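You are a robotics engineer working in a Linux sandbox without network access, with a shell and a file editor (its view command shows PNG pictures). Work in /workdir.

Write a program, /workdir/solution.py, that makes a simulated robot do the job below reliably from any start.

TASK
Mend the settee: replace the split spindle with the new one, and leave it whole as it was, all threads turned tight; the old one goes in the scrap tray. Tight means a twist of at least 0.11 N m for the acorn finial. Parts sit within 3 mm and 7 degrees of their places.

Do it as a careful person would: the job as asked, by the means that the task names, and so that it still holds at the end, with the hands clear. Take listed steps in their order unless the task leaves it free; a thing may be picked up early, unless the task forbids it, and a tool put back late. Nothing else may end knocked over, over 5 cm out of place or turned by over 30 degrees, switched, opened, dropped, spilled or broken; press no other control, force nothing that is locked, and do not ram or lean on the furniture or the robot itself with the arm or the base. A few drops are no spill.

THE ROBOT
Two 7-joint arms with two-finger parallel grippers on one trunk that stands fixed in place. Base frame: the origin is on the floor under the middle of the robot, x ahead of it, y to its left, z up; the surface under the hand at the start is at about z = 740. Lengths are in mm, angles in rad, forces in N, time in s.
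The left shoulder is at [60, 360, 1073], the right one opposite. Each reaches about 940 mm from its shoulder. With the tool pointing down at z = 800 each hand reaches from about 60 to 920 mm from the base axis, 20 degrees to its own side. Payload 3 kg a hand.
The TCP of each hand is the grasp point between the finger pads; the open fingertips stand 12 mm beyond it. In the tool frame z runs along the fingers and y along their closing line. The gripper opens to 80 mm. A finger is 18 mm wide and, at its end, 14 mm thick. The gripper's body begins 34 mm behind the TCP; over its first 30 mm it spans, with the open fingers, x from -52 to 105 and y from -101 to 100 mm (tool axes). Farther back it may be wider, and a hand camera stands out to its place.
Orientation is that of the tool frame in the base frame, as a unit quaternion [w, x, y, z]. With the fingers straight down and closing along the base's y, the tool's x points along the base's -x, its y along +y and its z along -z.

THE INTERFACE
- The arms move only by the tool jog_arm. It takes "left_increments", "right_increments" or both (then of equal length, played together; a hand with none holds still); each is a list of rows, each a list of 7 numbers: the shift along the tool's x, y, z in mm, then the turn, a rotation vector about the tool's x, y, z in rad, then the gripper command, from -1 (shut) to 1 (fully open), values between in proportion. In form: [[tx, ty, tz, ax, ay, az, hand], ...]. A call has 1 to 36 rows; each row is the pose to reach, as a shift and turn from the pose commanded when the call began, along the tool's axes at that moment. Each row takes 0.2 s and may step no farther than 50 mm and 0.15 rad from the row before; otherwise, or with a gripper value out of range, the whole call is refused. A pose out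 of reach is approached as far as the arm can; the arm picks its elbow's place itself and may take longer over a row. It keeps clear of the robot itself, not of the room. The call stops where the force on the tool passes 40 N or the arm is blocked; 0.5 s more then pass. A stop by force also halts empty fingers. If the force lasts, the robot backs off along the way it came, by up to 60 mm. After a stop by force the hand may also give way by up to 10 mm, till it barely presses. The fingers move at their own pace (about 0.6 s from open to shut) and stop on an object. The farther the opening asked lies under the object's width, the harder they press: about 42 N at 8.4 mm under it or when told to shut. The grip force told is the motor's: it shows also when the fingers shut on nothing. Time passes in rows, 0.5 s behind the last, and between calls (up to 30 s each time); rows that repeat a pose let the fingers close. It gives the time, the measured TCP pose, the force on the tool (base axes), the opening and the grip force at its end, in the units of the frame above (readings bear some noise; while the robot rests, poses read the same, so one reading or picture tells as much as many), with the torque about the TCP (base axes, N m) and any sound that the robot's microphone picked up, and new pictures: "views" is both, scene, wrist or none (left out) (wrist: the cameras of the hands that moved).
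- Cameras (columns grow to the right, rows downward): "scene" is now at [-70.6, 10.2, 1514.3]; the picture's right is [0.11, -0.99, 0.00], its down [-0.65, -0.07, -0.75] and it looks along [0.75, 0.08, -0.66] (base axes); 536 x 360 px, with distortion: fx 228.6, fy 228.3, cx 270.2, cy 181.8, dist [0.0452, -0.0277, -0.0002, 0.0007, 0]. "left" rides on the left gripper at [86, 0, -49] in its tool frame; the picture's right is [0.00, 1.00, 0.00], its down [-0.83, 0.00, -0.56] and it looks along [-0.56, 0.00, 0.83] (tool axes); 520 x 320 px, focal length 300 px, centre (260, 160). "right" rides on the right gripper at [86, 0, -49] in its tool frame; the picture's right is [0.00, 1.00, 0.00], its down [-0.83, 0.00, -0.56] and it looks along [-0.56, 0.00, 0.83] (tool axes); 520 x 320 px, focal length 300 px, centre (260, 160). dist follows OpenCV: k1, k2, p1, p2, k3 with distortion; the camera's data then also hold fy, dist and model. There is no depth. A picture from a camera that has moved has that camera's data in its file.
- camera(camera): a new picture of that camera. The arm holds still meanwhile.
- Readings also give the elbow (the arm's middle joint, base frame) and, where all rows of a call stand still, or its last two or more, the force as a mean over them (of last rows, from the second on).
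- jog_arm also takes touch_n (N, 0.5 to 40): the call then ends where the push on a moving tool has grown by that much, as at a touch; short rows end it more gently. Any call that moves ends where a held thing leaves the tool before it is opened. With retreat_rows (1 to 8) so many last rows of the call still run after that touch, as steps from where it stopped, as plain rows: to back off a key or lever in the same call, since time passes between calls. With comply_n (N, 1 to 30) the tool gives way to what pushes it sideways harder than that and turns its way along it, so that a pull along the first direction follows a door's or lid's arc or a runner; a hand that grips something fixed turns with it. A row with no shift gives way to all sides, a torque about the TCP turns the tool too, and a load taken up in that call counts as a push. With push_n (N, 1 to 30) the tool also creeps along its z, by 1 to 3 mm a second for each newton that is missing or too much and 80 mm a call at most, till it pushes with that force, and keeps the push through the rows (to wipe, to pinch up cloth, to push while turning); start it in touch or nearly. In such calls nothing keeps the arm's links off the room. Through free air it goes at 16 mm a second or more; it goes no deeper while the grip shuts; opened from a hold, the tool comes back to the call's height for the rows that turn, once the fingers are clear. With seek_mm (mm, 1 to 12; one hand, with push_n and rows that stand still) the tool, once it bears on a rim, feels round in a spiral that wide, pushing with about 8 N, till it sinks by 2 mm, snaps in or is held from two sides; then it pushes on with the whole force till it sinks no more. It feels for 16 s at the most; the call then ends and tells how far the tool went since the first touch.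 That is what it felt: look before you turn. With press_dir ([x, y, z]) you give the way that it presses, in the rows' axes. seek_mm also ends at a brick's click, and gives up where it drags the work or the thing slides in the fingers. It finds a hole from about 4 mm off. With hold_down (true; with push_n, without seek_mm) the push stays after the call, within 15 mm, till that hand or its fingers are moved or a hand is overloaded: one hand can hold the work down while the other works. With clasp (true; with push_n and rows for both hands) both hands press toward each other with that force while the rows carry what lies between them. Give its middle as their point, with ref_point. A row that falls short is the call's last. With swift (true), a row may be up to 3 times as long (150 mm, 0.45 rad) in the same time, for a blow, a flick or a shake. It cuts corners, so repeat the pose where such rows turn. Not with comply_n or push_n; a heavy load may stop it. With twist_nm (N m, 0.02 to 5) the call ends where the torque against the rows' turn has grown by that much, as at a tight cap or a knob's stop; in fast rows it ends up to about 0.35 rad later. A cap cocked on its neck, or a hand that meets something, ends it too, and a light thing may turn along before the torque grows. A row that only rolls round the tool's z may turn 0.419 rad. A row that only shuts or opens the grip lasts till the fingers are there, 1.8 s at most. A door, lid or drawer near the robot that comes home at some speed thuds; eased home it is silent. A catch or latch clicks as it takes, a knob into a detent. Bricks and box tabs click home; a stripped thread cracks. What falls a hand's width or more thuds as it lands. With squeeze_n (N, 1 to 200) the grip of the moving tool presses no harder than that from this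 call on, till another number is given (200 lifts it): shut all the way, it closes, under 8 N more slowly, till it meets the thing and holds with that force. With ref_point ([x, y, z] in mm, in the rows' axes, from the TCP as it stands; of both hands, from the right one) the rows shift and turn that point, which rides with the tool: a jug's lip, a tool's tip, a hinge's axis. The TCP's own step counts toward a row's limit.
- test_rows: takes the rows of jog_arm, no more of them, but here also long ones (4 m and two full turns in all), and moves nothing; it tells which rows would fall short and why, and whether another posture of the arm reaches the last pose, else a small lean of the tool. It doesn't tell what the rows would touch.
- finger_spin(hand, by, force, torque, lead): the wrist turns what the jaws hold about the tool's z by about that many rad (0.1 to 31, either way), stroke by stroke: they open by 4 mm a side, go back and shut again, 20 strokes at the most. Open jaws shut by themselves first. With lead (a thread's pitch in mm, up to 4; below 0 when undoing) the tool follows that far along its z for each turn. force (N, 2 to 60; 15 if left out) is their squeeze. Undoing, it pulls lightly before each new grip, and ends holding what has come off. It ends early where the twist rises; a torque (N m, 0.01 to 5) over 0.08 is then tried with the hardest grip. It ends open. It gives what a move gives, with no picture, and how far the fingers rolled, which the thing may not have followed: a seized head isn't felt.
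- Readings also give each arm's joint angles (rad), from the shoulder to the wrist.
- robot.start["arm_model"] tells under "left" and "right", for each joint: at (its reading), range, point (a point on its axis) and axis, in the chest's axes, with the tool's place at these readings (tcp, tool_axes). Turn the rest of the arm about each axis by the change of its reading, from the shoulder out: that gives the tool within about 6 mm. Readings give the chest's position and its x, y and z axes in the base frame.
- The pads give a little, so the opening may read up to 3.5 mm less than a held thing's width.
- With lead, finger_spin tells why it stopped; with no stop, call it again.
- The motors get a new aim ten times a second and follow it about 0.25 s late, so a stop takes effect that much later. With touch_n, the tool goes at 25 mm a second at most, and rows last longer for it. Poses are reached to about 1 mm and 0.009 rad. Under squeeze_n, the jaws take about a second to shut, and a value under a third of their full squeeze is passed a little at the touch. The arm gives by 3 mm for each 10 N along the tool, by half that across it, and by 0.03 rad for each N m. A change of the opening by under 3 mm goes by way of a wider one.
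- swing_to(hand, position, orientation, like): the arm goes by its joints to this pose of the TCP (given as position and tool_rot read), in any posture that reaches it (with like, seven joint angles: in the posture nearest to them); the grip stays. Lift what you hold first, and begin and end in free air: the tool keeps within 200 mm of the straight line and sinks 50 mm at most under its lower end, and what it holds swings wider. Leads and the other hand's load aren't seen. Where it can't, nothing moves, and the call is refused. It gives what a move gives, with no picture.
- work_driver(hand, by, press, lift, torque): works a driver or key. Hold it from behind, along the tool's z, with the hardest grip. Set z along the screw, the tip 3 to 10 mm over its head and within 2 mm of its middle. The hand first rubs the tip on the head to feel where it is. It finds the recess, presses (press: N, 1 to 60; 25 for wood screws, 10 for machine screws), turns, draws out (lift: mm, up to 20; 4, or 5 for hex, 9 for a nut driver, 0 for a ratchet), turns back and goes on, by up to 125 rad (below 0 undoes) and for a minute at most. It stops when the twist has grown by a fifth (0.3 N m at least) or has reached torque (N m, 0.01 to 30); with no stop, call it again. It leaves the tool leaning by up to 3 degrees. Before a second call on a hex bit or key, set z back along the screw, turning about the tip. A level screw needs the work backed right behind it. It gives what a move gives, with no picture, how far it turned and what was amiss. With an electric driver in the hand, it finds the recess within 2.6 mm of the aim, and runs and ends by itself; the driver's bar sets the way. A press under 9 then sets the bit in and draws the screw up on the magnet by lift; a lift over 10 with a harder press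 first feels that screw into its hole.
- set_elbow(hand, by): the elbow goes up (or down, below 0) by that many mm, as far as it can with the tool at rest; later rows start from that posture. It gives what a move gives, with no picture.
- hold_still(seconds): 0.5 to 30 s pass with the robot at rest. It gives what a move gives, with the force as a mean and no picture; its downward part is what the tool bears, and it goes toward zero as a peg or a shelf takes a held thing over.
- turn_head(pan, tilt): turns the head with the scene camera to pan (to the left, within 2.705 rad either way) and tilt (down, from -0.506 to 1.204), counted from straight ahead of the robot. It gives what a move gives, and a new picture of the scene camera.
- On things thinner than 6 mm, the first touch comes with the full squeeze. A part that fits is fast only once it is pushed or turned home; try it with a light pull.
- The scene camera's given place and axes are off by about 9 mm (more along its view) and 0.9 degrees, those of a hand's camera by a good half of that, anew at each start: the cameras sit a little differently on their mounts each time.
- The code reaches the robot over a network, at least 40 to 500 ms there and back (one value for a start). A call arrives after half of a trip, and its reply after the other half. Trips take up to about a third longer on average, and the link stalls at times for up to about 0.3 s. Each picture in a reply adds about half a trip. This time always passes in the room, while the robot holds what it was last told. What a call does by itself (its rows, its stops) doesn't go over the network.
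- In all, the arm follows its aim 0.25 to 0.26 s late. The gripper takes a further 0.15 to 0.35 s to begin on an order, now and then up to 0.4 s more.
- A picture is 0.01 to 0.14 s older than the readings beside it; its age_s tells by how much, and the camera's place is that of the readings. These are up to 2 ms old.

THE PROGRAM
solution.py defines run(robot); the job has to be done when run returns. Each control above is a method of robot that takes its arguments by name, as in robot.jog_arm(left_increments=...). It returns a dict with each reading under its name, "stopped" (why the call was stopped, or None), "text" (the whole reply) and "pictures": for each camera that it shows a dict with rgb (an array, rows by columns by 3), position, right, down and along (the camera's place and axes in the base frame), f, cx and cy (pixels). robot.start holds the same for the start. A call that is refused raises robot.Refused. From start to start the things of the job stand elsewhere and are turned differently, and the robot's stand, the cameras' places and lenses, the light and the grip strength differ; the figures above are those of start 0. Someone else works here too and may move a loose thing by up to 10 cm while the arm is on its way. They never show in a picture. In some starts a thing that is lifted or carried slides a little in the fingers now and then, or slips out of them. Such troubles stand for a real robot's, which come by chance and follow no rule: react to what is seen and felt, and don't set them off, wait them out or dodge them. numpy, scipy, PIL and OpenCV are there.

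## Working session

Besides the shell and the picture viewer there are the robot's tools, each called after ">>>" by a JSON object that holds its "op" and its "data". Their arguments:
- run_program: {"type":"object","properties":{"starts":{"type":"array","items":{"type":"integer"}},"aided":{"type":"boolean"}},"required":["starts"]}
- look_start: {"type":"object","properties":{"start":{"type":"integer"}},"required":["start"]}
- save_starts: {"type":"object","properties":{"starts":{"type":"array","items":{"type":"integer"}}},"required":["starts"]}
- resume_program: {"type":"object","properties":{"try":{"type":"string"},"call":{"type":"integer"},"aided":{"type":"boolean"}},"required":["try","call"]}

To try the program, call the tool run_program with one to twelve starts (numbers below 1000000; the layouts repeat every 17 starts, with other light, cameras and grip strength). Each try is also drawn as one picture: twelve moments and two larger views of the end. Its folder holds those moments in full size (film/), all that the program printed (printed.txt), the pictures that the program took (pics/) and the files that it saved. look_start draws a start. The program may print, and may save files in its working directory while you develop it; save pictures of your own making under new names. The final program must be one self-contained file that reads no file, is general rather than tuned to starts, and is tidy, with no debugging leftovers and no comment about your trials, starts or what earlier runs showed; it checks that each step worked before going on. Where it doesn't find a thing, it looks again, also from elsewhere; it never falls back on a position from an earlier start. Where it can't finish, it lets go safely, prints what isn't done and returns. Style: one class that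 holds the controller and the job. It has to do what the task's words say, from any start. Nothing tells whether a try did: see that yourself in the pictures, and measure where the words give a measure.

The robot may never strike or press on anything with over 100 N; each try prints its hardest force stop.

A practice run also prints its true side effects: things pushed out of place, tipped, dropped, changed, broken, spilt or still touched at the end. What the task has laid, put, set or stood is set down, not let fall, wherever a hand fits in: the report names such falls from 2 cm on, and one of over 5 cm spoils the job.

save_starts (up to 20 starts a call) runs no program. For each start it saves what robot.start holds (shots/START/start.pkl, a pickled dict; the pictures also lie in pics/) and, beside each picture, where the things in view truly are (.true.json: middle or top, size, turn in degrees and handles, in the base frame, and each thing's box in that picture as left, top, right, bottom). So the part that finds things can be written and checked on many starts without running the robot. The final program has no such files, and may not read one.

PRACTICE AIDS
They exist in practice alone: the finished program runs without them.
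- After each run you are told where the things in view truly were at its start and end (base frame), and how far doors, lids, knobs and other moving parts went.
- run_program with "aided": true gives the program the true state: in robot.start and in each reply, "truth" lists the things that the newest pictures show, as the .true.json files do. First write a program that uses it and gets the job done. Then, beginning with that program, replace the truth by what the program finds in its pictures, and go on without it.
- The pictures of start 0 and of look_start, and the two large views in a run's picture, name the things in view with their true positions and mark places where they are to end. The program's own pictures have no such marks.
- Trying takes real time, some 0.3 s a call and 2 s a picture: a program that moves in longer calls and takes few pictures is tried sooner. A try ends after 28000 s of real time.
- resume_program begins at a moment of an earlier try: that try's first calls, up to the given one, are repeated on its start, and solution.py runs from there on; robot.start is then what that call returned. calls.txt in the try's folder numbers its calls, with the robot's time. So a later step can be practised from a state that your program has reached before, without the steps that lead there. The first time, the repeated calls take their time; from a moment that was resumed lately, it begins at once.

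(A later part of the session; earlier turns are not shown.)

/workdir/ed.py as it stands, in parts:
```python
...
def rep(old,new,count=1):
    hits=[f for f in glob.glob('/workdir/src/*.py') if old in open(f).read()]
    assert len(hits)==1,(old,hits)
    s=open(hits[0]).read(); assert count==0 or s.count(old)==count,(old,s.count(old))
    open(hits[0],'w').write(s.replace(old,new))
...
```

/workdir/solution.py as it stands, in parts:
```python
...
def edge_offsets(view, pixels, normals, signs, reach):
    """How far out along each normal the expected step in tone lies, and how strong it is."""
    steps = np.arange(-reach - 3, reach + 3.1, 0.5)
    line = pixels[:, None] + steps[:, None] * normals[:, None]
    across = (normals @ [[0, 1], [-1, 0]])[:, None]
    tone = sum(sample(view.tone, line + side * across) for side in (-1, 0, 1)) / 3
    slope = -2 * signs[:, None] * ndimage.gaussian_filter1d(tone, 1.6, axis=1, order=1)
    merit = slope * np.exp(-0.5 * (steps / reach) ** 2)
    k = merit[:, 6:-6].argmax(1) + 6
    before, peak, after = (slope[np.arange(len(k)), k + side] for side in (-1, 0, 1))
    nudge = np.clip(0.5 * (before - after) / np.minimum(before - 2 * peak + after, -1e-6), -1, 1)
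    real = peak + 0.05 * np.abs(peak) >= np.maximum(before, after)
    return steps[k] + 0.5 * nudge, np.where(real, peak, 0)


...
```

>>> {"op": "run_program", "data": {"starts": [1050,1051,1052,1053,1054,1055,1056,1057,1058,1059], "aided": true}}

```text
start 1050: the program ran to its end; ended at 985 s after 508 calls; force stops 0; side effects: none; picture: runs/041_start1050/film.png
truly, at the start (base frame, mm): settee seat middle [550.0, -47.0, 851.0], turned -85.0 degrees; long back rod middle [584.0, 20.0, 878.0], turned -85.0 degrees; long back rod middle [588.0, -22.0, 878.0], turned -85.0 degrees; long back rod middle [592.0, -64.0, 878.0], turned -85.0 degrees; long back rod middle [595.0, -106.0, 878.0], turned -85.0 degrees; spindle middle [501.0, 54.0, 847.0], turned -85.0 degrees; spindle middle [522.0, 210.0, 774.0], turned -139.0 degrees; arm rest middle [541.0, 58.0, 876.0], turned -85.0 degrees; post bobbin middle [581.0, 61.0, 907.0], turned -85.0 degrees; arm rest middle [559.0, -151.0, 876.0], turned -85.0 degrees; post bobbin middle [599.0, -148.0, 907.0], turned -85.0 degrees; crest rail middle [590.0, -43.0, 943.0], turned -85.0 degrees; acorn finial middle [581.0, 61.0, 972.0], turned -85.0 degrees; acorn finial middle [599.0, -148.0, 972.0], turned -85.0 degrees; split spindle middle [519.0, -155.0, 847.0], turned -85.0 degrees; doll scrap tray top [590.0, -300.0, 744.0], turned -90.0 degrees
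truly, at the end (base frame, mm): settee seat middle [556.0, -49.0, 851.0], turned -85.0 degrees; long back rod middle [590.0, 17.0, 878.0], turned -85.0 degrees; long back rod middle [594.0, -25.0, 878.0], turned -85.0 degrees; long back rod middle [598.0, -67.0, 878.0], turned -85.0 degrees; long back rod middle [601.0, -109.0, 878.0], turned -85.0 degrees; spindle middle [507.0, 51.0, 847.0], turned -84.0 degrees; spindle middle [525.0, -158.0, 847.0], turned 36.0 degrees; arm rest middle [547.0, 55.0, 876.0], turned -85.0 degrees; post bobbin middle [587.0, 59.0, 907.0], turned -86.0 degrees; arm rest middle [565.0, -154.0, 876.0], turned -85.0 degrees; post bobbin middle [605.0, -151.0, 907.0], turned -79.0 degrees; crest rail middle [596.0, -46.0, 943.0], turned -85.0 degrees; acorn finial middle [586.0, 59.0, 972.0], turned -84.0 degrees; acorn finial middle [605.0, -151.0, 972.0], turned -162.0 degrees; split spindle middle [599.0, -297.0, 754.0], turned -91.0 degrees; doll scrap tray top [590.0, -300.0, 744.0], turned -90.0 degrees
Trying to find the parts: x go
Trying to ease the far finial: x reach_for ['settee']
Trying to take the near finial off: x comes_away right finialFalse
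Trying to take the near finial off: x go
Trying to put the split spindle in the scrap tray: x carry ['split spindle']
Trying to screw the near finial on: x take right finial
Trying to screw the near finial on: x reach_for ['right finial']
The settee is mended.
calls 508 pics 103 time 985.3

start 1051: the program ran to its end; ended at 1024 s after 503 calls; force stops 0; side effects: none; picture: runs/041_start1051/film.png
truly, at the start (base frame, mm): settee seat middle [551.0, -113.0, 851.0], turned -122.0 degrees; long back rod middle [618.0, -81.0, 878.0], turned -122.0 degrees; long back rod middle [596.0, -117.0, 878.0], turned -122.0 degrees; long back rod middle [573.0, -152.0, 878.0], turned -122.0 degrees; long back rod middle [551.0, -188.0, 878.0], turned -122.0 degrees; spindle middle [573.0, -3.0, 847.0], turned -122.0 degrees; spindle middle [786.0, -8.0, 774.0], turned -153.0 degrees; arm rest middle [607.0, -24.0, 876.0], turned -122.0 degrees; post bobbin middle [640.0, -46.0, 907.0], turned -122.0 degrees; arm rest middle [494.0, -202.0, 876.0], turned -122.0 degrees; post bobbin middle [528.0, -223.0, 907.0], turned -122.0 degrees; crest rail middle [584.0, -135.0, 943.0], turned -122.0 degrees; acorn finial middle [641.0, -46.0, 972.0], turned -122.0 degrees; acorn finial middle [528.0, -223.0, 972.0], turned -122.0 degrees; split spindle middle [461.0, -181.0, 847.0], turned -122.0 degrees; doll scrap tray top [774.0, -243.0, 744.0], turned -155.0 degrees
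truly, at the end (base frame, mm): settee seat middle [546.0, -110.0, 851.0], turned -123.0 degrees; long back rod middle [614.0, -80.0, 878.0], turned -123.0 degrees; long back rod middle [591.0, -115.0, 878.0], turned -123.0 degrees; long back rod middle [567.0, -150.0, 878.0], turned -122.0 degrees; long back rod middle [544.0, -185.0, 878.0], turned -124.0 degrees; spindle middle [571.0, -1.0, 847.0], turned -123.0 degrees; spindle middle [455.0, -176.0, 847.0], turned -69.0 degrees; arm rest middle [603.0, -23.0, 876.0], turned -123.0 degrees; post bobbin middle [637.0, -45.0, 907.0], turned -124.0 degrees; arm rest middle [488.0, -198.0, 876.0], turned -123.0 degrees; post bobbin middle [521.0, -220.0, 907.0], turned -106.0 degrees; crest rail middle [579.0, -133.0, 943.0], turned -123.0 degrees; acorn finial middle [637.0, -45.0, 972.0], turned -124.0 degrees; acorn finial middle [521.0, -220.0, 972.0], turned 60.0 degrees; split spindle middle [776.0, -244.0, 754.0], turned -179.0 degrees; doll scrap tray top [775.0, -242.0, 744.0], turned -155.0 degrees
Trying to ease the far finial: x reach_for ['settee']
Trying to ease the far finial: x settle
Trying to put the split spindle in the scrap tray: x settle
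Trying to put the split spindle in the scrap tray: x go
Trying to put the arm rest back: x settle
Trying to put the arm rest back: x carry ['right arm rest']
Trying to tighten the far finial: x review
Trying to tighten the far finial: x settle
The settee is mended.
calls 503 pics 94 time 1023.8

start 1052: the program ran to its end; ended at 1130 s after 503 calls; force stops 0; side effects: none; picture: runs/041_start1052/film.png
truly, at the start (base frame, mm): settee seat middle [718.0, 10.0, 851.0], turned -104.0 degrees; long back rod middle [772.0, 61.0, 878.0], turned -104.0 degrees; long back rod middle [762.0, 20.0, 878.0], turned -104.0 degrees; long back rod middle [751.0, -20.0, 878.0], turned -104.0 degrees; long back rod middle [741.0, -61.0, 878.0], turned -104.0 degrees; spindle middle [704.0, 121.0, 847.0], turned -104.0 degrees; spindle middle [474.0, 177.0, 774.0], turned -61.0 degrees; arm rest middle [743.0, 111.0, 876.0], turned -104.0 degrees; post bobbin middle [782.0, 102.0, 907.0], turned -104.0 degrees; arm rest middle [692.0, -92.0, 876.0], turned -104.0 degrees; post bobbin middle [731.0, -102.0, 907.0], turned -104.0 degrees; crest rail middle [756.0, 0.0, 943.0], turned -104.0 degrees; acorn finial middle [782.0, 102.0, 972.0], turned -104.0 degrees; acorn finial middle [731.0, -102.0, 972.0], turned -104.0 degrees; split spindle middle [654.0, -83.0, 847.0], turned -104.0 degrees; doll scrap tray top [499.0, -106.0, 744.0], turned -137.0 degrees
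truly, at the end (base frame, mm): settee seat middle [721.0, 6.0, 851.0], turned -102.0 degrees; long back rod middle [773.0, 59.0, 878.0], turned -104.0 degrees; long back rod middle [764.0, 18.0, 878.0], turned -104.0 degrees; long back rod middle [755.0, -23.0, 878.0], turned -105.0 degrees; long back rod middle [747.0, -64.0, 878.0], turned -104.0 degrees; spindle middle [704.0, 117.0, 847.0], turned -103.0 degrees; spindle middle [659.0, -88.0, 847.0], turned 104.0 degrees; arm rest middle [743.0, 108.0, 876.0], turned -102.0 degrees; post bobbin middle [782.0, 100.0, 907.0], turned -104.0 degrees; arm rest middle [698.0, -96.0, 876.0], turned -102.0 degrees; post bobbin middle [737.0, -105.0, 907.0], turned -81.0 degrees; crest rail middle [760.0, -2.0, 943.0], turned -102.0 degrees; acorn finial middle [782.0, 100.0, 972.0], turned -102.0 degrees; acorn finial middle [737.0, -105.0, 972.0], turned -151.0 degrees; split spindle middle [503.0, -114.0, 754.0], turned -135.0 degrees; doll scrap tray top [499.0, -106.0, 744.0], turned -137.0 degrees
Trying to find the parts: x go
Trying to take the near finial off: x comes_away right finialTrue
Trying to take the near finial off: x carry ['right finial']
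Trying to swing the arm rest aside: x settle
Trying to swing the arm rest aside: x reach_for ['settee', 'right arm rest']
Trying to put the split spindle in the scrap tray: x carry ['split spindle']
Trying to screw the near finial on: x go
Trying to screw the near finial on: x reach_for ['right finial']
The settee is mended.
calls 503 pics 108 time 1129.5

start 1053: the program ran to its end; ended at 1199 s after 582 calls; force stops 0; side effects: none; picture: runs/041_start1053/film.png
truly, at the start (base frame, mm): settee seat middle [531.0, -29.0, 851.0], turned -40.0 degrees; long back rod middle [509.0, 42.0, 878.0], turned -40.0 degrees; long back rod middle [541.0, 15.0, 878.0], turned -40.0 degrees; long back rod middle [573.0, -13.0, 878.0], turned -40.0 degrees; long back rod middle [605.0, -40.0, 878.0], turned -40.0 degrees; spindle middle [425.0, 8.0, 847.0], turned -40.0 degrees; spindle middle [765.0, 14.0, 774.0], turned -116.0 degrees; arm rest middle [451.0, 39.0, 876.0], turned -40.0 degrees; post bobbin middle [477.0, 69.0, 907.0], turned -40.0 degrees; arm rest middle [611.0, -98.0, 876.0], turned -40.0 degrees; post bobbin middle [637.0, -67.0, 907.0], turned -40.0 degrees; crest rail middle [557.0, 1.0, 943.0], turned -40.0 degrees; acorn finial middle [477.0, 69.0, 972.0], turned -40.0 degrees; acorn finial middle [637.0, -67.0, 972.0], turned -40.0 degrees; split spindle middle [585.0, -128.0, 847.0], turned -40.0 degrees; doll scrap tray top [559.0, -247.0, 744.0], turned 49.0 degrees
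truly, at the end (base frame, mm): settee seat middle [526.0, -28.0, 851.0], turned -40.0 degrees; long back rod middle [504.0, 44.0, 878.0], turned -39.0 degrees; long back rod middle [536.0, 16.0, 878.0], turned -40.0 degrees; long back rod middle [568.0, -11.0, 878.0], turned -40.0 degrees; long back rod middle [600.0, -38.0, 878.0], turned -39.0 degrees; spindle middle [420.0, 10.0, 847.0], turned -40.0 degrees; spindle middle [580.0, -126.0, 847.0], turned -25.0 degrees; arm rest middle [446.0, 40.0, 876.0], turned -40.0 degrees; post bobbin middle [472.0, 71.0, 907.0], turned -41.0 degrees; arm rest middle [606.0, -95.0, 876.0], turned -41.0 degrees; post bobbin middle [632.0, -65.0, 907.0], turned -36.0 degrees; crest rail middle [552.0, 3.0, 943.0], turned -40.0 degrees; acorn finial middle [472.0, 71.0, 972.0], turned -40.0 degrees; acorn finial middle [632.0, -65.0, 972.0], turned -132.0 degrees; split spindle middle [567.0, -252.0, 753.0], turned -134.0 degrees; doll scrap tray top [559.0, -247.0, 744.0], turned 49.0 degrees
Trying to ease the far finial: x reach_for ['settee']
Trying to ease the far finial: x review
Trying to take the near finial off: x regrip
Trying to take the near finial off: x reach_for ['settee']
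Trying to swing the arm rest aside: x reach_for ['settee', 'right arm rest']
Trying to fit the new spindle: x take new spindle
Trying to fit the new spindle: x review
Trying to put the arm rest back: x carry ['right arm rest']
Trying to put the arm rest back: x reach_for ['settee', 'right arm rest']
Trying to press the crest rail down: x reach_for ['settee']
Trying to screw the near finial on: the right finial slipped out of the fingers
Trying to screw the near finial on: x aim right finial
The settee is mended.
calls 582 pics 124 time 1199.0

start 1054: the program ran to its end; ended at 1021 s after 551 calls; force stops 0; side effects: none; picture: runs/041_start1054/film.png
truly, at the start (base frame, mm): settee seat middle [683.0, 82.0, 851.0], turned -59.0 degrees; long back rod middle [685.0, 156.0, 878.0], turned -59.0 degrees; long back rod middle [706.0, 120.0, 878.0], turned -59.0 degrees; long back rod middle [728.0, 84.0, 878.0], turned -59.0 degrees; long back rod middle [749.0, 48.0, 878.0], turned -59.0 degrees; spindle middle [595.0, 151.0, 847.0], turned -59.0 degrees; spindle middle [642.0, 327.0, 774.0], turned 174.0 degrees; arm rest middle [629.0, 172.0, 876.0], turned -59.0 degrees; post bobbin middle [663.0, 192.0, 907.0], turned -59.0 degrees; arm rest middle [737.0, -8.0, 876.0], turned -59.0 degrees; post bobbin middle [771.0, 12.0, 907.0], turned -59.0 degrees; crest rail middle [717.0, 102.0, 943.0], turned -59.0 degrees; acorn finial middle [663.0, 192.0, 972.0], turned -59.0 degrees; acorn finial middle [771.0, 12.0, 972.0], turned -59.0 degrees; split spindle middle [702.0, -29.0, 847.0], turned -59.0 degrees; doll scrap tray top [690.0, -150.0, 744.0], turned -90.0 degrees
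truly, at the end (base frame, mm): settee seat middle [687.0, 85.0, 851.0], turned -59.0 degrees; long back rod middle [689.0, 160.0, 878.0], turned -59.0 degrees; long back rod middle [711.0, 124.0, 878.0], turned -59.0 degrees; long back rod middle [732.0, 88.0, 878.0], turned -59.0 degrees; long back rod middle [753.0, 52.0, 878.0], turned -59.0 degrees; spindle middle [599.0, 155.0, 847.0], turned -59.0 degrees; spindle middle [706.0, -25.0, 847.0], turned -4.0 degrees; arm rest middle [633.0, 176.0, 876.0], turned -60.0 degrees; post bobbin middle [668.0, 196.0, 907.0], turned -62.0 degrees; arm rest middle [740.0, -5.0, 876.0], turned -59.0 degrees; post bobbin middle [775.0, 15.0, 907.0], turned -54.0 degrees; crest rail middle [721.0, 106.0, 943.0], turned -59.0 degrees; acorn finial middle [668.0, 196.0, 972.0], turned -59.0 degrees; acorn finial middle [775.0, 15.0, 972.0], turned 140.0 degrees; split spindle middle [691.0, -160.0, 754.0], turned -135.0 degrees; doll scrap tray top [690.0, -149.0, 744.0], turned -90.0 degrees
Trying to ease the far finial: x reach_for ['settee']
Trying to ease the far finial: x settle
Trying to swing the arm rest aside: x review
Trying to put the split spindle in the scrap tray: x carry ['split spindle']
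Trying to fit the new spindle: x aim new spindle
Trying to fit the new spindle: x aim new spindle
solution.py:1962: RuntimeWarning: invalid value encountered in arccos
  s.log('TRUE in hand', t['name'], apply(inv(s.tool(s.hand)), t['centre']), 'tilt', t.get('tilt'), 'est', s.poses[n][:3, 3], 'tilt', round(float(np.degrees(np.arccos(abs(s.where(n)[2, 2])))), 1))
Trying to tighten the far finial: x regrip
The settee is mended.
calls 551 pics 106 time 1021.1

start 1055: the program ran to its end; ended at 808 s after 454 calls; force stops 0; side effects: none; picture: runs/041_start1055/film.png
truly, at the start (base frame, mm): settee seat middle [646.0, 84.0, 851.0], turned -58.0 degrees; long back rod middle [646.0, 159.0, 878.0], turned -58.0 degrees; long back rod middle [668.0, 123.0, 878.0], turned -58.0 degrees; long back rod middle [691.0, 88.0, 878.0], turned -58.0 degrees; long back rod middle [713.0, 52.0, 878.0], turned -58.0 degrees; spindle middle [556.0, 151.0, 847.0], turned -58.0 degrees; spindle middle [453.0, 132.0, 774.0], turned -48.0 degrees; arm rest middle [590.0, 173.0, 876.0], turned -58.0 degrees; post bobbin middle [623.0, 194.0, 907.0], turned -58.0 degrees; arm rest middle [702.0, -5.0, 876.0], turned -58.0 degrees; post bobbin middle [736.0, 17.0, 907.0], turned -58.0 degrees; crest rail middle [679.0, 105.0, 943.0], turned -58.0 degrees; acorn finial middle [623.0, 194.0, 972.0], turned -58.0 degrees; acorn finial middle [736.0, 17.0, 972.0], turned -58.0 degrees; split spindle middle [668.0, -26.0, 847.0], turned -58.0 degrees; doll scrap tray top [590.0, -150.0, 744.0], turned -90.0 degrees
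truly, at the end (base frame, mm): settee seat middle [646.0, 78.0, 851.0], turned -59.0 degrees; long back rod middle [648.0, 152.0, 878.0], turned -59.0 degrees; long back rod middle [670.0, 116.0, 878.0], turned -59.0 degrees; long back rod middle [691.0, 80.0, 878.0], turned -59.0 degrees; long back rod middle [713.0, 44.0, 878.0], turned -59.0 degrees; spindle middle [558.0, 147.0, 847.0], turned -59.0 degrees; spindle middle [665.0, -33.0, 847.0], turned 103.0 degrees; arm rest middle [593.0, 167.0, 876.0], turned -59.0 degrees; post bobbin middle [627.0, 188.0, 907.0], turned -60.0 degrees; arm rest middle [699.0, -12.0, 876.0], turned -59.0 degrees; post bobbin middle [734.0, 8.0, 907.0], turned -56.0 degrees; crest rail middle [680.0, 98.0, 943.0], turned -59.0 degrees; acorn finial middle [627.0, 188.0, 972.0], turned -59.0 degrees; acorn finial middle [734.0, 8.0, 972.0], turned 176.0 degrees; split spindle middle [583.0, -153.0, 754.0], turned 113.0 degrees; doll scrap tray top [591.0, -150.0, 744.0], turned -90.0 degrees
Trying to take the near finial off: x go
Trying to screw the near finial on: x settle
Trying to screw the near finial on: x review
solution.py:1962: RuntimeWarning: invalid value encountered in arccos
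  s.log('TRUE in hand', t['name'], apply(inv(s.tool(s.hand)), t['centre']), 'tilt', t.get('tilt'), 'est', s.poses[n][:3, 3], 'tilt', round(float(np.degrees(np.arccos(abs(s.where(n)[2, 2])))), 1))
Trying to tighten the far finial: x leave left finial
The settee is mended.
calls 454 pics 82 time 808.5

start 1056: the program ran to its end; ended at 1005 s after 562 calls; force stops 0; side effects: none; picture: runs/041_start1056/film.png
truly, at the start (base frame, mm): settee seat middle [661.0, 116.0, 851.0], turned -132.0 degrees; long back rod middle [733.0, 137.0, 878.0], turned -132.0 degrees; long back rod middle [705.0, 105.0, 878.0], turned -132.0 degrees; long back rod middle [677.0, 74.0, 878.0], turned -132.0 degrees; long back rod middle [649.0, 42.0, 878.0], turned -132.0 degrees; spindle middle [701.0, 221.0, 847.0], turned -132.0 degrees; spindle middle [497.0, 59.0, 774.0], turned -150.0 degrees; arm rest middle [731.0, 194.0, 876.0], turned -132.0 degrees; post bobbin middle [761.0, 168.0, 907.0], turned -132.0 degrees; arm rest middle [591.0, 38.0, 876.0], turned -132.0 degrees; post bobbin middle [621.0, 11.0, 907.0], turned -132.0 degrees; crest rail middle [691.0, 90.0, 943.0], turned -132.0 degrees; acorn finial middle [761.0, 168.0, 972.0], turned -132.0 degrees; acorn finial middle [621.0, 11.0, 972.0], turned -132.0 degrees; split spindle middle [561.0, 64.0, 847.0], turned -132.0 degrees; doll scrap tray top [590.0, -150.0, 744.0], turned -90.0 degrees
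truly, at the end (base frame, mm): settee seat middle [662.0, 122.0, 851.0], turned -134.0 degrees; long back rod middle [735.0, 140.0, 878.0], turned -134.0 degrees; long back rod middle [706.0, 110.0, 878.0], turned -134.0 degrees; long back rod middle [677.0, 80.0, 878.0], turned -132.0 degrees; long back rod middle [648.0, 49.0, 878.0], turned -131.0 degrees; spindle middle [706.0, 226.0, 847.0], turned -133.0 degrees; spindle middle [561.0, 73.0, 847.0], turned 5.0 degrees; arm rest middle [734.0, 198.0, 876.0], turned -133.0 degrees; post bobbin middle [763.0, 171.0, 907.0], turned -138.0 degrees; arm rest middle [590.0, 46.0, 876.0], turned -133.0 degrees; post bobbin middle [619.0, 19.0, 907.0], turned -130.0 degrees; crest rail middle [691.0, 95.0, 943.0], turned -134.0 degrees; acorn finial middle [763.0, 171.0, 972.0], turned -134.0 degrees; acorn finial middle [619.0, 19.0, 972.0], turned -163.0 degrees; split spindle middle [590.0, -154.0, 753.0], turned -113.0 degrees; doll scrap tray top [590.0, -150.0, 744.0], turned -90.0 degrees
Trying to swing the arm rest aside: x settle
Trying to swing the arm rest aside: x go
Trying to put the split spindle in the scrap tray: x go
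Trying to put the split spindle in the scrap tray: x comes_away split spindleTrue
Trying to fit the new spindle: x aim new spindle
Trying to fit the new spindle: x aim new spindle
Trying to screw the near finial on: x carry ['right finial']
Trying to screw the near finial on: x reach_for ['right finial']
Trying to tighten the far finial: x settle
The settee is mended.
calls 562 pics 112 time 1005.3

start 1057: the program ran to its end; ended at 983 s after 534 calls; force stops 0; side effects: none; picture: runs/041_start1057/film.png
truly, at the start (base frame, mm): settee seat middle [412.0, 24.0, 851.0], turned -96.0 degrees; long back rod middle [458.0, 83.0, 878.0], turned -96.0 degrees; long back rod middle [454.0, 41.0, 878.0], turned -96.0 degrees; long back rod middle [450.0, -1.0, 878.0], turned -96.0 degrees; long back rod middle [445.0, -43.0, 878.0], turned -96.0 degrees; spindle middle [383.0, 133.0, 847.0], turned -96.0 degrees; spindle middle [675.0, -21.0, 774.0], turned -170.0 degrees; arm rest middle [423.0, 128.0, 876.0], turned -96.0 degrees; post bobbin middle [462.0, 124.0, 907.0], turned -96.0 degrees; arm rest middle [401.0, -80.0, 876.0], turned -96.0 degrees; post bobbin middle [441.0, -85.0, 907.0], turned -96.0 degrees; crest rail middle [452.0, 20.0, 943.0], turned -96.0 degrees; acorn finial middle [462.0, 124.0, 972.0], turned -96.0 degrees; acorn finial middle [441.0, -85.0, 972.0], turned -96.0 degrees; split spindle middle [361.0, -76.0, 847.0], turned -96.0 degrees; doll scrap tray top [667.0, -115.0, 744.0], turned 16.0 degrees
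truly, at the end (base frame, mm): settee seat middle [411.0, 24.0, 851.0], turned -98.0 degrees; long back rod middle [460.0, 80.0, 878.0], turned -98.0 degrees; long back rod middle [454.0, 39.0, 878.0], turned -98.0 degrees; long back rod middle [448.0, -3.0, 878.0], turned -98.0 degrees; long back rod middle [443.0, -44.0, 878.0], turned -98.0 degrees; spindle middle [387.0, 133.0, 847.0], turned -98.0 degrees; spindle middle [357.0, -75.0, 847.0], turned -51.0 degrees; arm rest middle [426.0, 127.0, 876.0], turned -98.0 degrees; post bobbin middle [466.0, 122.0, 907.0], turned -99.0 degrees; arm rest middle [397.0, -80.0, 876.0], turned -98.0 degrees; post bobbin middle [436.0, -86.0, 907.0], turned -102.0 degrees; crest rail middle [451.0, 18.0, 943.0], turned -98.0 degrees; acorn finial middle [466.0, 122.0, 972.0], turned -98.0 degrees; acorn finial middle [436.0, -86.0, 972.0], turned 34.0 degrees; split spindle middle [666.0, -127.0, 754.0], turned -158.0 degrees; doll scrap tray top [667.0, -115.0, 744.0], turned 16.0 degrees
Trying to ease the far finial: x reach_for ['settee']
Trying to fit the new spindle: x settle
Trying to fit the new spindle: x aim new spindle
Trying to fit the new spindle: no hand can get there
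Trying to screw the near finial on: x settle
Trying to screw the near finial on: x reach_for ['settee']
The settee is mended.
calls 534 pics 98 time 982.8

start 1058: the program ran to its end; ended at 941 s after 442 calls; force stops 0; side effects: none; picture: runs/041_start1058/film.png
truly, at the start (base frame, mm): settee seat middle [477.0, 6.0, 851.0], turned -90.0 degrees; long back rod middle [517.0, 68.0, 878.0], turned -90.0 degrees; long back rod middle [517.0, 26.0, 878.0], turned -90.0 degrees; long back rod middle [516.0, -16.0, 878.0], turned -90.0 degrees; long back rod middle [516.0, -58.0, 878.0], turned -90.0 degrees; spindle middle [437.0, 111.0, 847.0], turned -90.0 degrees; spindle middle [687.0, 78.0, 774.0], turned 32.0 degrees; arm rest middle [477.0, 111.0, 876.0], turned -90.0 degrees; post bobbin middle [517.0, 110.0, 907.0], turned -90.0 degrees; arm rest middle [476.0, -99.0, 876.0], turned -90.0 degrees; post bobbin middle [516.0, -100.0, 907.0], turned -90.0 degrees; crest rail middle [516.0, 5.0, 943.0], turned -90.0 degrees; acorn finial middle [517.0, 110.0, 972.0], turned -90.0 degrees; acorn finial middle [516.0, -100.0, 972.0], turned -90.0 degrees; split spindle middle [436.0, -99.0, 847.0], turned -90.0 degrees; doll scrap tray top [693.0, -96.0, 744.0], turned -31.0 degrees
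truly, at the end (base frame, mm): settee seat middle [479.0, 2.0, 851.0], turned -93.0 degrees; long back rod middle [522.0, 63.0, 878.0], turned -94.0 degrees; long back rod middle [520.0, 21.0, 878.0], turned -93.0 degrees; long back rod middle [518.0, -21.0, 878.0], turned -92.0 degrees; long back rod middle [516.0, -63.0, 878.0], turned -94.0 degrees; spindle middle [444.0, 108.0, 847.0], turned -92.0 degrees; spindle middle [434.0, -101.0, 847.0], turned -155.0 degrees; arm rest middle [484.0, 106.0, 876.0], turned -93.0 degrees; post bobbin middle [524.0, 105.0, 907.0], turned -91.0 degrees; arm rest middle [473.0, -103.0, 876.0], turned -93.0 degrees; post bobbin middle [513.0, -105.0, 907.0], turned -89.0 degrees; crest rail middle [519.0, 0.0, 943.0], turned -93.0 degrees; acorn finial middle [524.0, 105.0, 972.0], turned -93.0 degrees; acorn finial middle [514.0, -105.0, 972.0], turned -85.0 degrees; split spindle middle [685.0, -104.0, 753.0], turned -177.0 degrees; doll scrap tray top [693.0, -95.0, 744.0], turned -31.0 degrees
Trying to take the near finial off: x go
Trying to take the near finial off: x carry ['right finial']
Trying to fit the new spindle: x carry ['new spindle']
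Trying to screw the near finial on: x reach_for ['right finial']
The settee is mended.
calls 442 pics 78 time 941.0

start 1059: the program ran to its end; ended at 1125 s after 597 calls; force stops 0; side effects: none; picture: runs/041_start1059/film.png
truly, at the start (base frame, mm): settee seat middle [586.0, 14.0, 851.0], turned -80.0 degrees; long back rod middle [614.0, 83.0, 878.0], turned -80.0 degrees; long back rod middle [621.0, 42.0, 878.0], turned -80.0 degrees; long back rod middle [629.0, 0.0, 878.0], turned -80.0 degrees; long back rod middle [636.0, -41.0, 878.0], turned -80.0 degrees; spindle middle [528.0, 110.0, 847.0], turned -80.0 degrees; spindle middle [626.0, 168.0, 774.0], turned 12.0 degrees; arm rest middle [567.0, 117.0, 876.0], turned -80.0 degrees; post bobbin middle [606.0, 124.0, 907.0], turned -80.0 degrees; arm rest middle [605.0, -89.0, 876.0], turned -80.0 degrees; post bobbin middle [644.0, -82.0, 907.0], turned -80.0 degrees; crest rail middle [625.0, 21.0, 943.0], turned -80.0 degrees; acorn finial middle [606.0, 124.0, 972.0], turned -80.0 degrees; acorn finial middle [644.0, -82.0, 972.0], turned -80.0 degrees; split spindle middle [565.0, -97.0, 847.0], turned -80.0 degrees; doll scrap tray top [640.0, -200.0, 744.0], turned -90.0 degrees
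truly, at the end (base frame, mm): settee seat middle [591.0, 8.0, 851.0], turned -83.0 degrees; long back rod middle [623.0, 75.0, 878.0], turned -79.0 degrees; long back rod middle [628.0, 34.0, 878.0], turned -83.0 degrees; long back rod middle [633.0, -8.0, 878.0], turned -80.0 degrees; long back rod middle [638.0, -49.0, 878.0], turned -77.0 degrees; spindle middle [539.0, 107.0, 847.0], turned -83.0 degrees; spindle middle [565.0, -101.0, 847.0], turned 100.0 degrees; arm rest middle [578.0, 112.0, 876.0], turned -83.0 degrees; post bobbin middle [618.0, 117.0, 907.0], turned -84.0 degrees; arm rest middle [604.0, -96.0, 876.0], turned -83.0 degrees; post bobbin middle [644.0, -91.0, 907.0], turned -79.0 degrees; crest rail middle [631.0, 13.0, 943.0], turned -83.0 degrees; acorn finial middle [618.0, 117.0, 972.0], turned -82.0 degrees; acorn finial middle [644.0, -91.0, 972.0], turned 145.0 degrees; split spindle middle [635.0, -208.0, 754.0], turned 160.0 degrees; doll scrap tray top [640.0, -200.0, 744.0], turned -90.0 degrees
Trying to ease the far finial: x reach_for ['settee']
Trying to swing the arm rest aside: x review
Trying to fit the new spindle: x settle
Trying to fit the new spindle: x aim new spindle
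Trying to screw the near finial on: x regrip
Trying to screw the near finial on: x go
The settee is mended.
calls 597 pics 95 time 1125.1
```

```bash
cd /workdir; cat t23.py; python3 t23.py 039; python3 t23.py 041; grep -h "sound" runs/0{39,41}_*/log.txt | grep -o "sound[^']*" | sort | uniq -c
```

```text
import re, glob, sys, numpy as np
for f in sorted(sum((glob.glob(f'runs/{b}_start*/log.txt') for b in sys.argv[1:]), [])):
    seqs, cur, last = [], [], None
    for l in open(f):
        m = re.search(r'jog_arm (left|right) \[(.*?)\] F \[(.*?)\] T \[(.*?)\] op (\S+) w(\S+)', l)
        if not m: continue
        w, tz, op = float(m[6]), float(m[4].replace(',', ' ').split()[2]), float(m[5])
        if 25.8 < op < 28 and last is not None and 0.04 < w - last < 0.09: cur.append(tz)
        else:
            if len(cur) >= 3: seqs.append(cur)
            cur = []
        last = w
    print(f[5:16], ' | '.join(' '.join(f'{t:.2f}' for t in s) for s in seqs))
039_start10 0.11 0.13 0.16 0.17 | 0.12 0.19 0.17 0.45
039_start10 0.09 0.08 0.10 0.18 0.22 | 0.09 0.12 0.17 0.41
039_start10 0.07 0.14 0.17 0.16 | 0.11 0.13 0.15 0.15
039_start10 
039_start10 0.09 0.09 0.16 0.22 | 0.08 0.08 0.16 0.17
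039_start93 0.03 0.15 0.12 0.13 0.34 | 0.11 0.09 0.11 0.16 0.15
039_start94 0.16 0.14 0.23 0.21 | 0.09 0.06 0.10 0.22 0.21
039_start95 0.14 0.16 0.16 0.22 | 0.13 0.06 0.20 0.17
039_start96 0.11 0.17 0.20 0.32 | 0.03 0.11 0.13 0.08 0.21
039_start97 0.18 0.13 0.32 | 0.09 0.13 0.13 0.11 0.13 0.17
039_start98 0.08 0.10 0.18 0.21 | 0.11 0.13 0.17 0.18
039_start99 0.05 0.12 0.14 0.17 | 0.07 0.10 0.14 0.18
041_start10 0.12 0.12 0.13 0.28 | 0.15 0.15 0.15 0.16
041_start10 0.11 0.12 0.15 0.16 | 0.14 0.15 0.16 0.22
041_start10 0.08 0.13 0.19 0.20 | 0.08 0.14 0.08 0.17 0.10 0.25
041_start10 0.08 0.12 0.12 0.17 | 0.10 0.16 0.09 0.21
041_start10 0.16 0.13 0.17 0.12 | 0.15 0.15 0.10 0.17
041_start10 0.12 0.11 0.14 0.18 | 0.18 0.22 0.20 0.15
041_start10 0.06 0.12 0.14 0.15 | 0.06 0.09 0.10 0.18 0.12 0.29
041_start10 0.12 0.10 0.09 0.13 0.35 | 0.16 0.14 0.12 0.13 0.25
041_start10 0.19 0.12 0.15 0.37 | 0.19 0.17 0.14 0.30
041_start10 0.14 0.15 0.18 0.36 | 0.11 0.09 0.19 0.18
```

```bash
cd /workdir; cp -r src old/src_041; cat src/*.py > solution.py; python3 -c "import solution; print('imports')"; wc -l solution.py; awk 'length>100' solution.py; python3 -m pyflakes solution.py 2>&1 | head; python3 -m pycodestyle --max-line-length=100 solution.py 2>&1 | head; grep -n "open(\|pickle\|truth\|print(\|import " solution.py; grep -n -i "trial\|start [0-9]\|debug\|TODO\|earlier\|practice" solution.py; python3 - <<'E'
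import ast,re,collections
s=open('solution.py').read(); t=ast.parse(s)
names=[n.name for n in ast.walk(t) if isinstance(n,ast.FunctionDef)]+[x.id for n in t.body if isinstance(n,ast.Assign) for tg in n.targets for x in ast.walk(tg) if isinstance(x,ast.Name)]+[a.asname or a.name for n in t.body if isinstance(n,(ast.Import,ast.ImportFrom)) for a in n.names]
print('used once:',[n for n in names if len(re.findall(r'\b'+n+r'\b',s))<2], 'classes',[n.name for n in t.body if isinstance(n,ast.ClassDef)])
E
grep -n -B3 "^# -----\|^    # -----" solution.py | cut -c1-90 | head -70
```

```text
imports
1904 solution.py
python3.13: No module named pyflakes
python3.13: No module named pycodestyle
11:from collections import Counter, namedtuple
12:from functools import lru_cache, partial
13:from itertools import chain, compress, product
15:import cv2
16:import numpy as np
17:from numpy.linalg import inv, norm
18:from scipy import ndimage
19:from scipy.sparse.csgraph import dijkstra
20:from scipy.spatial.transform import Rotation
1874:                print(f"Trying to {text}: {trouble}")
1886:        print("Not done: " + "; ".join(undone) if undone else "The settee is mended.")
used once: ['__init__'] classes ['Mender']
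19-from scipy.sparse.csgraph import dijkstra
20-from scipy.spatial.transform import Rotation
21-
22:# ---------------------------------------------------------------------------- geometry
--
120-    return np.column_stack([radius * np.cos(a), radius * np.sin(a), np.full(count, hei
121-
122-
123:# ---------------------------------------------------------------------------- the par
--
232-         "left finial": FINIAL_MARKS, "right finial": FINIAL_MARKS}
233-
234-
235:# ---------------------------------------------------------------------------- picture
--
488-    return sum(fit.found[name] for name in names) / (sum(fit.expected[name] for name i
489-
490-
491:# ---------------------------------------------------------------------------- the arm
--
594-    return q, np.where(norm(error, axis=1) < 3e-3, ease, -1)
595-
596-
597:# ---------------------------------------------------------------------------- the job
--
642-        self.clutter = {}           # for each loose part, the places of unknown thing
643-        self.bumps = []             # grasps on the way to which the hand met somethin
644-
645:    # ------------------------------------------------------------------------ moving
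--
849-            self.go(HOMES[self.hand])
850-            self.hand = hand
851-
852:    # ------------------------------------------------------------------------ the mod
--
891-        return (self.others(without) + self.sheet + hand_pieces(other)
892-                + [Piece("room", block, HIDDEN, np.eye(4)) for block in blocks])
893-
894:    # ------------------------------------------------------------------------ looking
--
980-        if self.parents:
981-            yield [self.look_at_settee((0, 0, 15), 330, aside, 0.35) for aside in (-0.
982-
983:    # ------------------------------------------------------------------------ finding
--
1206-        seat = SEATS.get(name, self.socket)
1207-        return apply(self.poses[name], point) - apply(seat, point)
1208-
1209:    # ------------------------------------------------------------------------ handli
--
1609-        self.poses["crest rail"] = SEATS["crest rail"] @ frame(5 * UP, turn(y=-0.04 *
1610-        return grasp
1611-
1612:    # ------------------------------------------------------------------------ the st
--
1822-            self.set_down(name, self.free_spots(name))
1823-        self.go(HOMES[self.hand])
1824-
1825:    # ------------------------------------------------------------------------ the wh
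```

```bash
cd /workdir; python3 - <<'E'
from ed import *
rep("    nudge = np.clip(0.5 * (before - after)", "    shift = np.clip(0.5 * (before - after)")
rep("steps[k] + 0.5 * nudge,", "steps[k] + 0.5 * shift,")
E
cat src/*.py > solution.py; python3 -c "import solution; print('imports')"; awk 'length>100' solution.py; md5sum solution.py; cp solution.py old/solution_042.py
```

```text
imports
ffe86490208f5a75be05aea53b07cd90  solution.py
```

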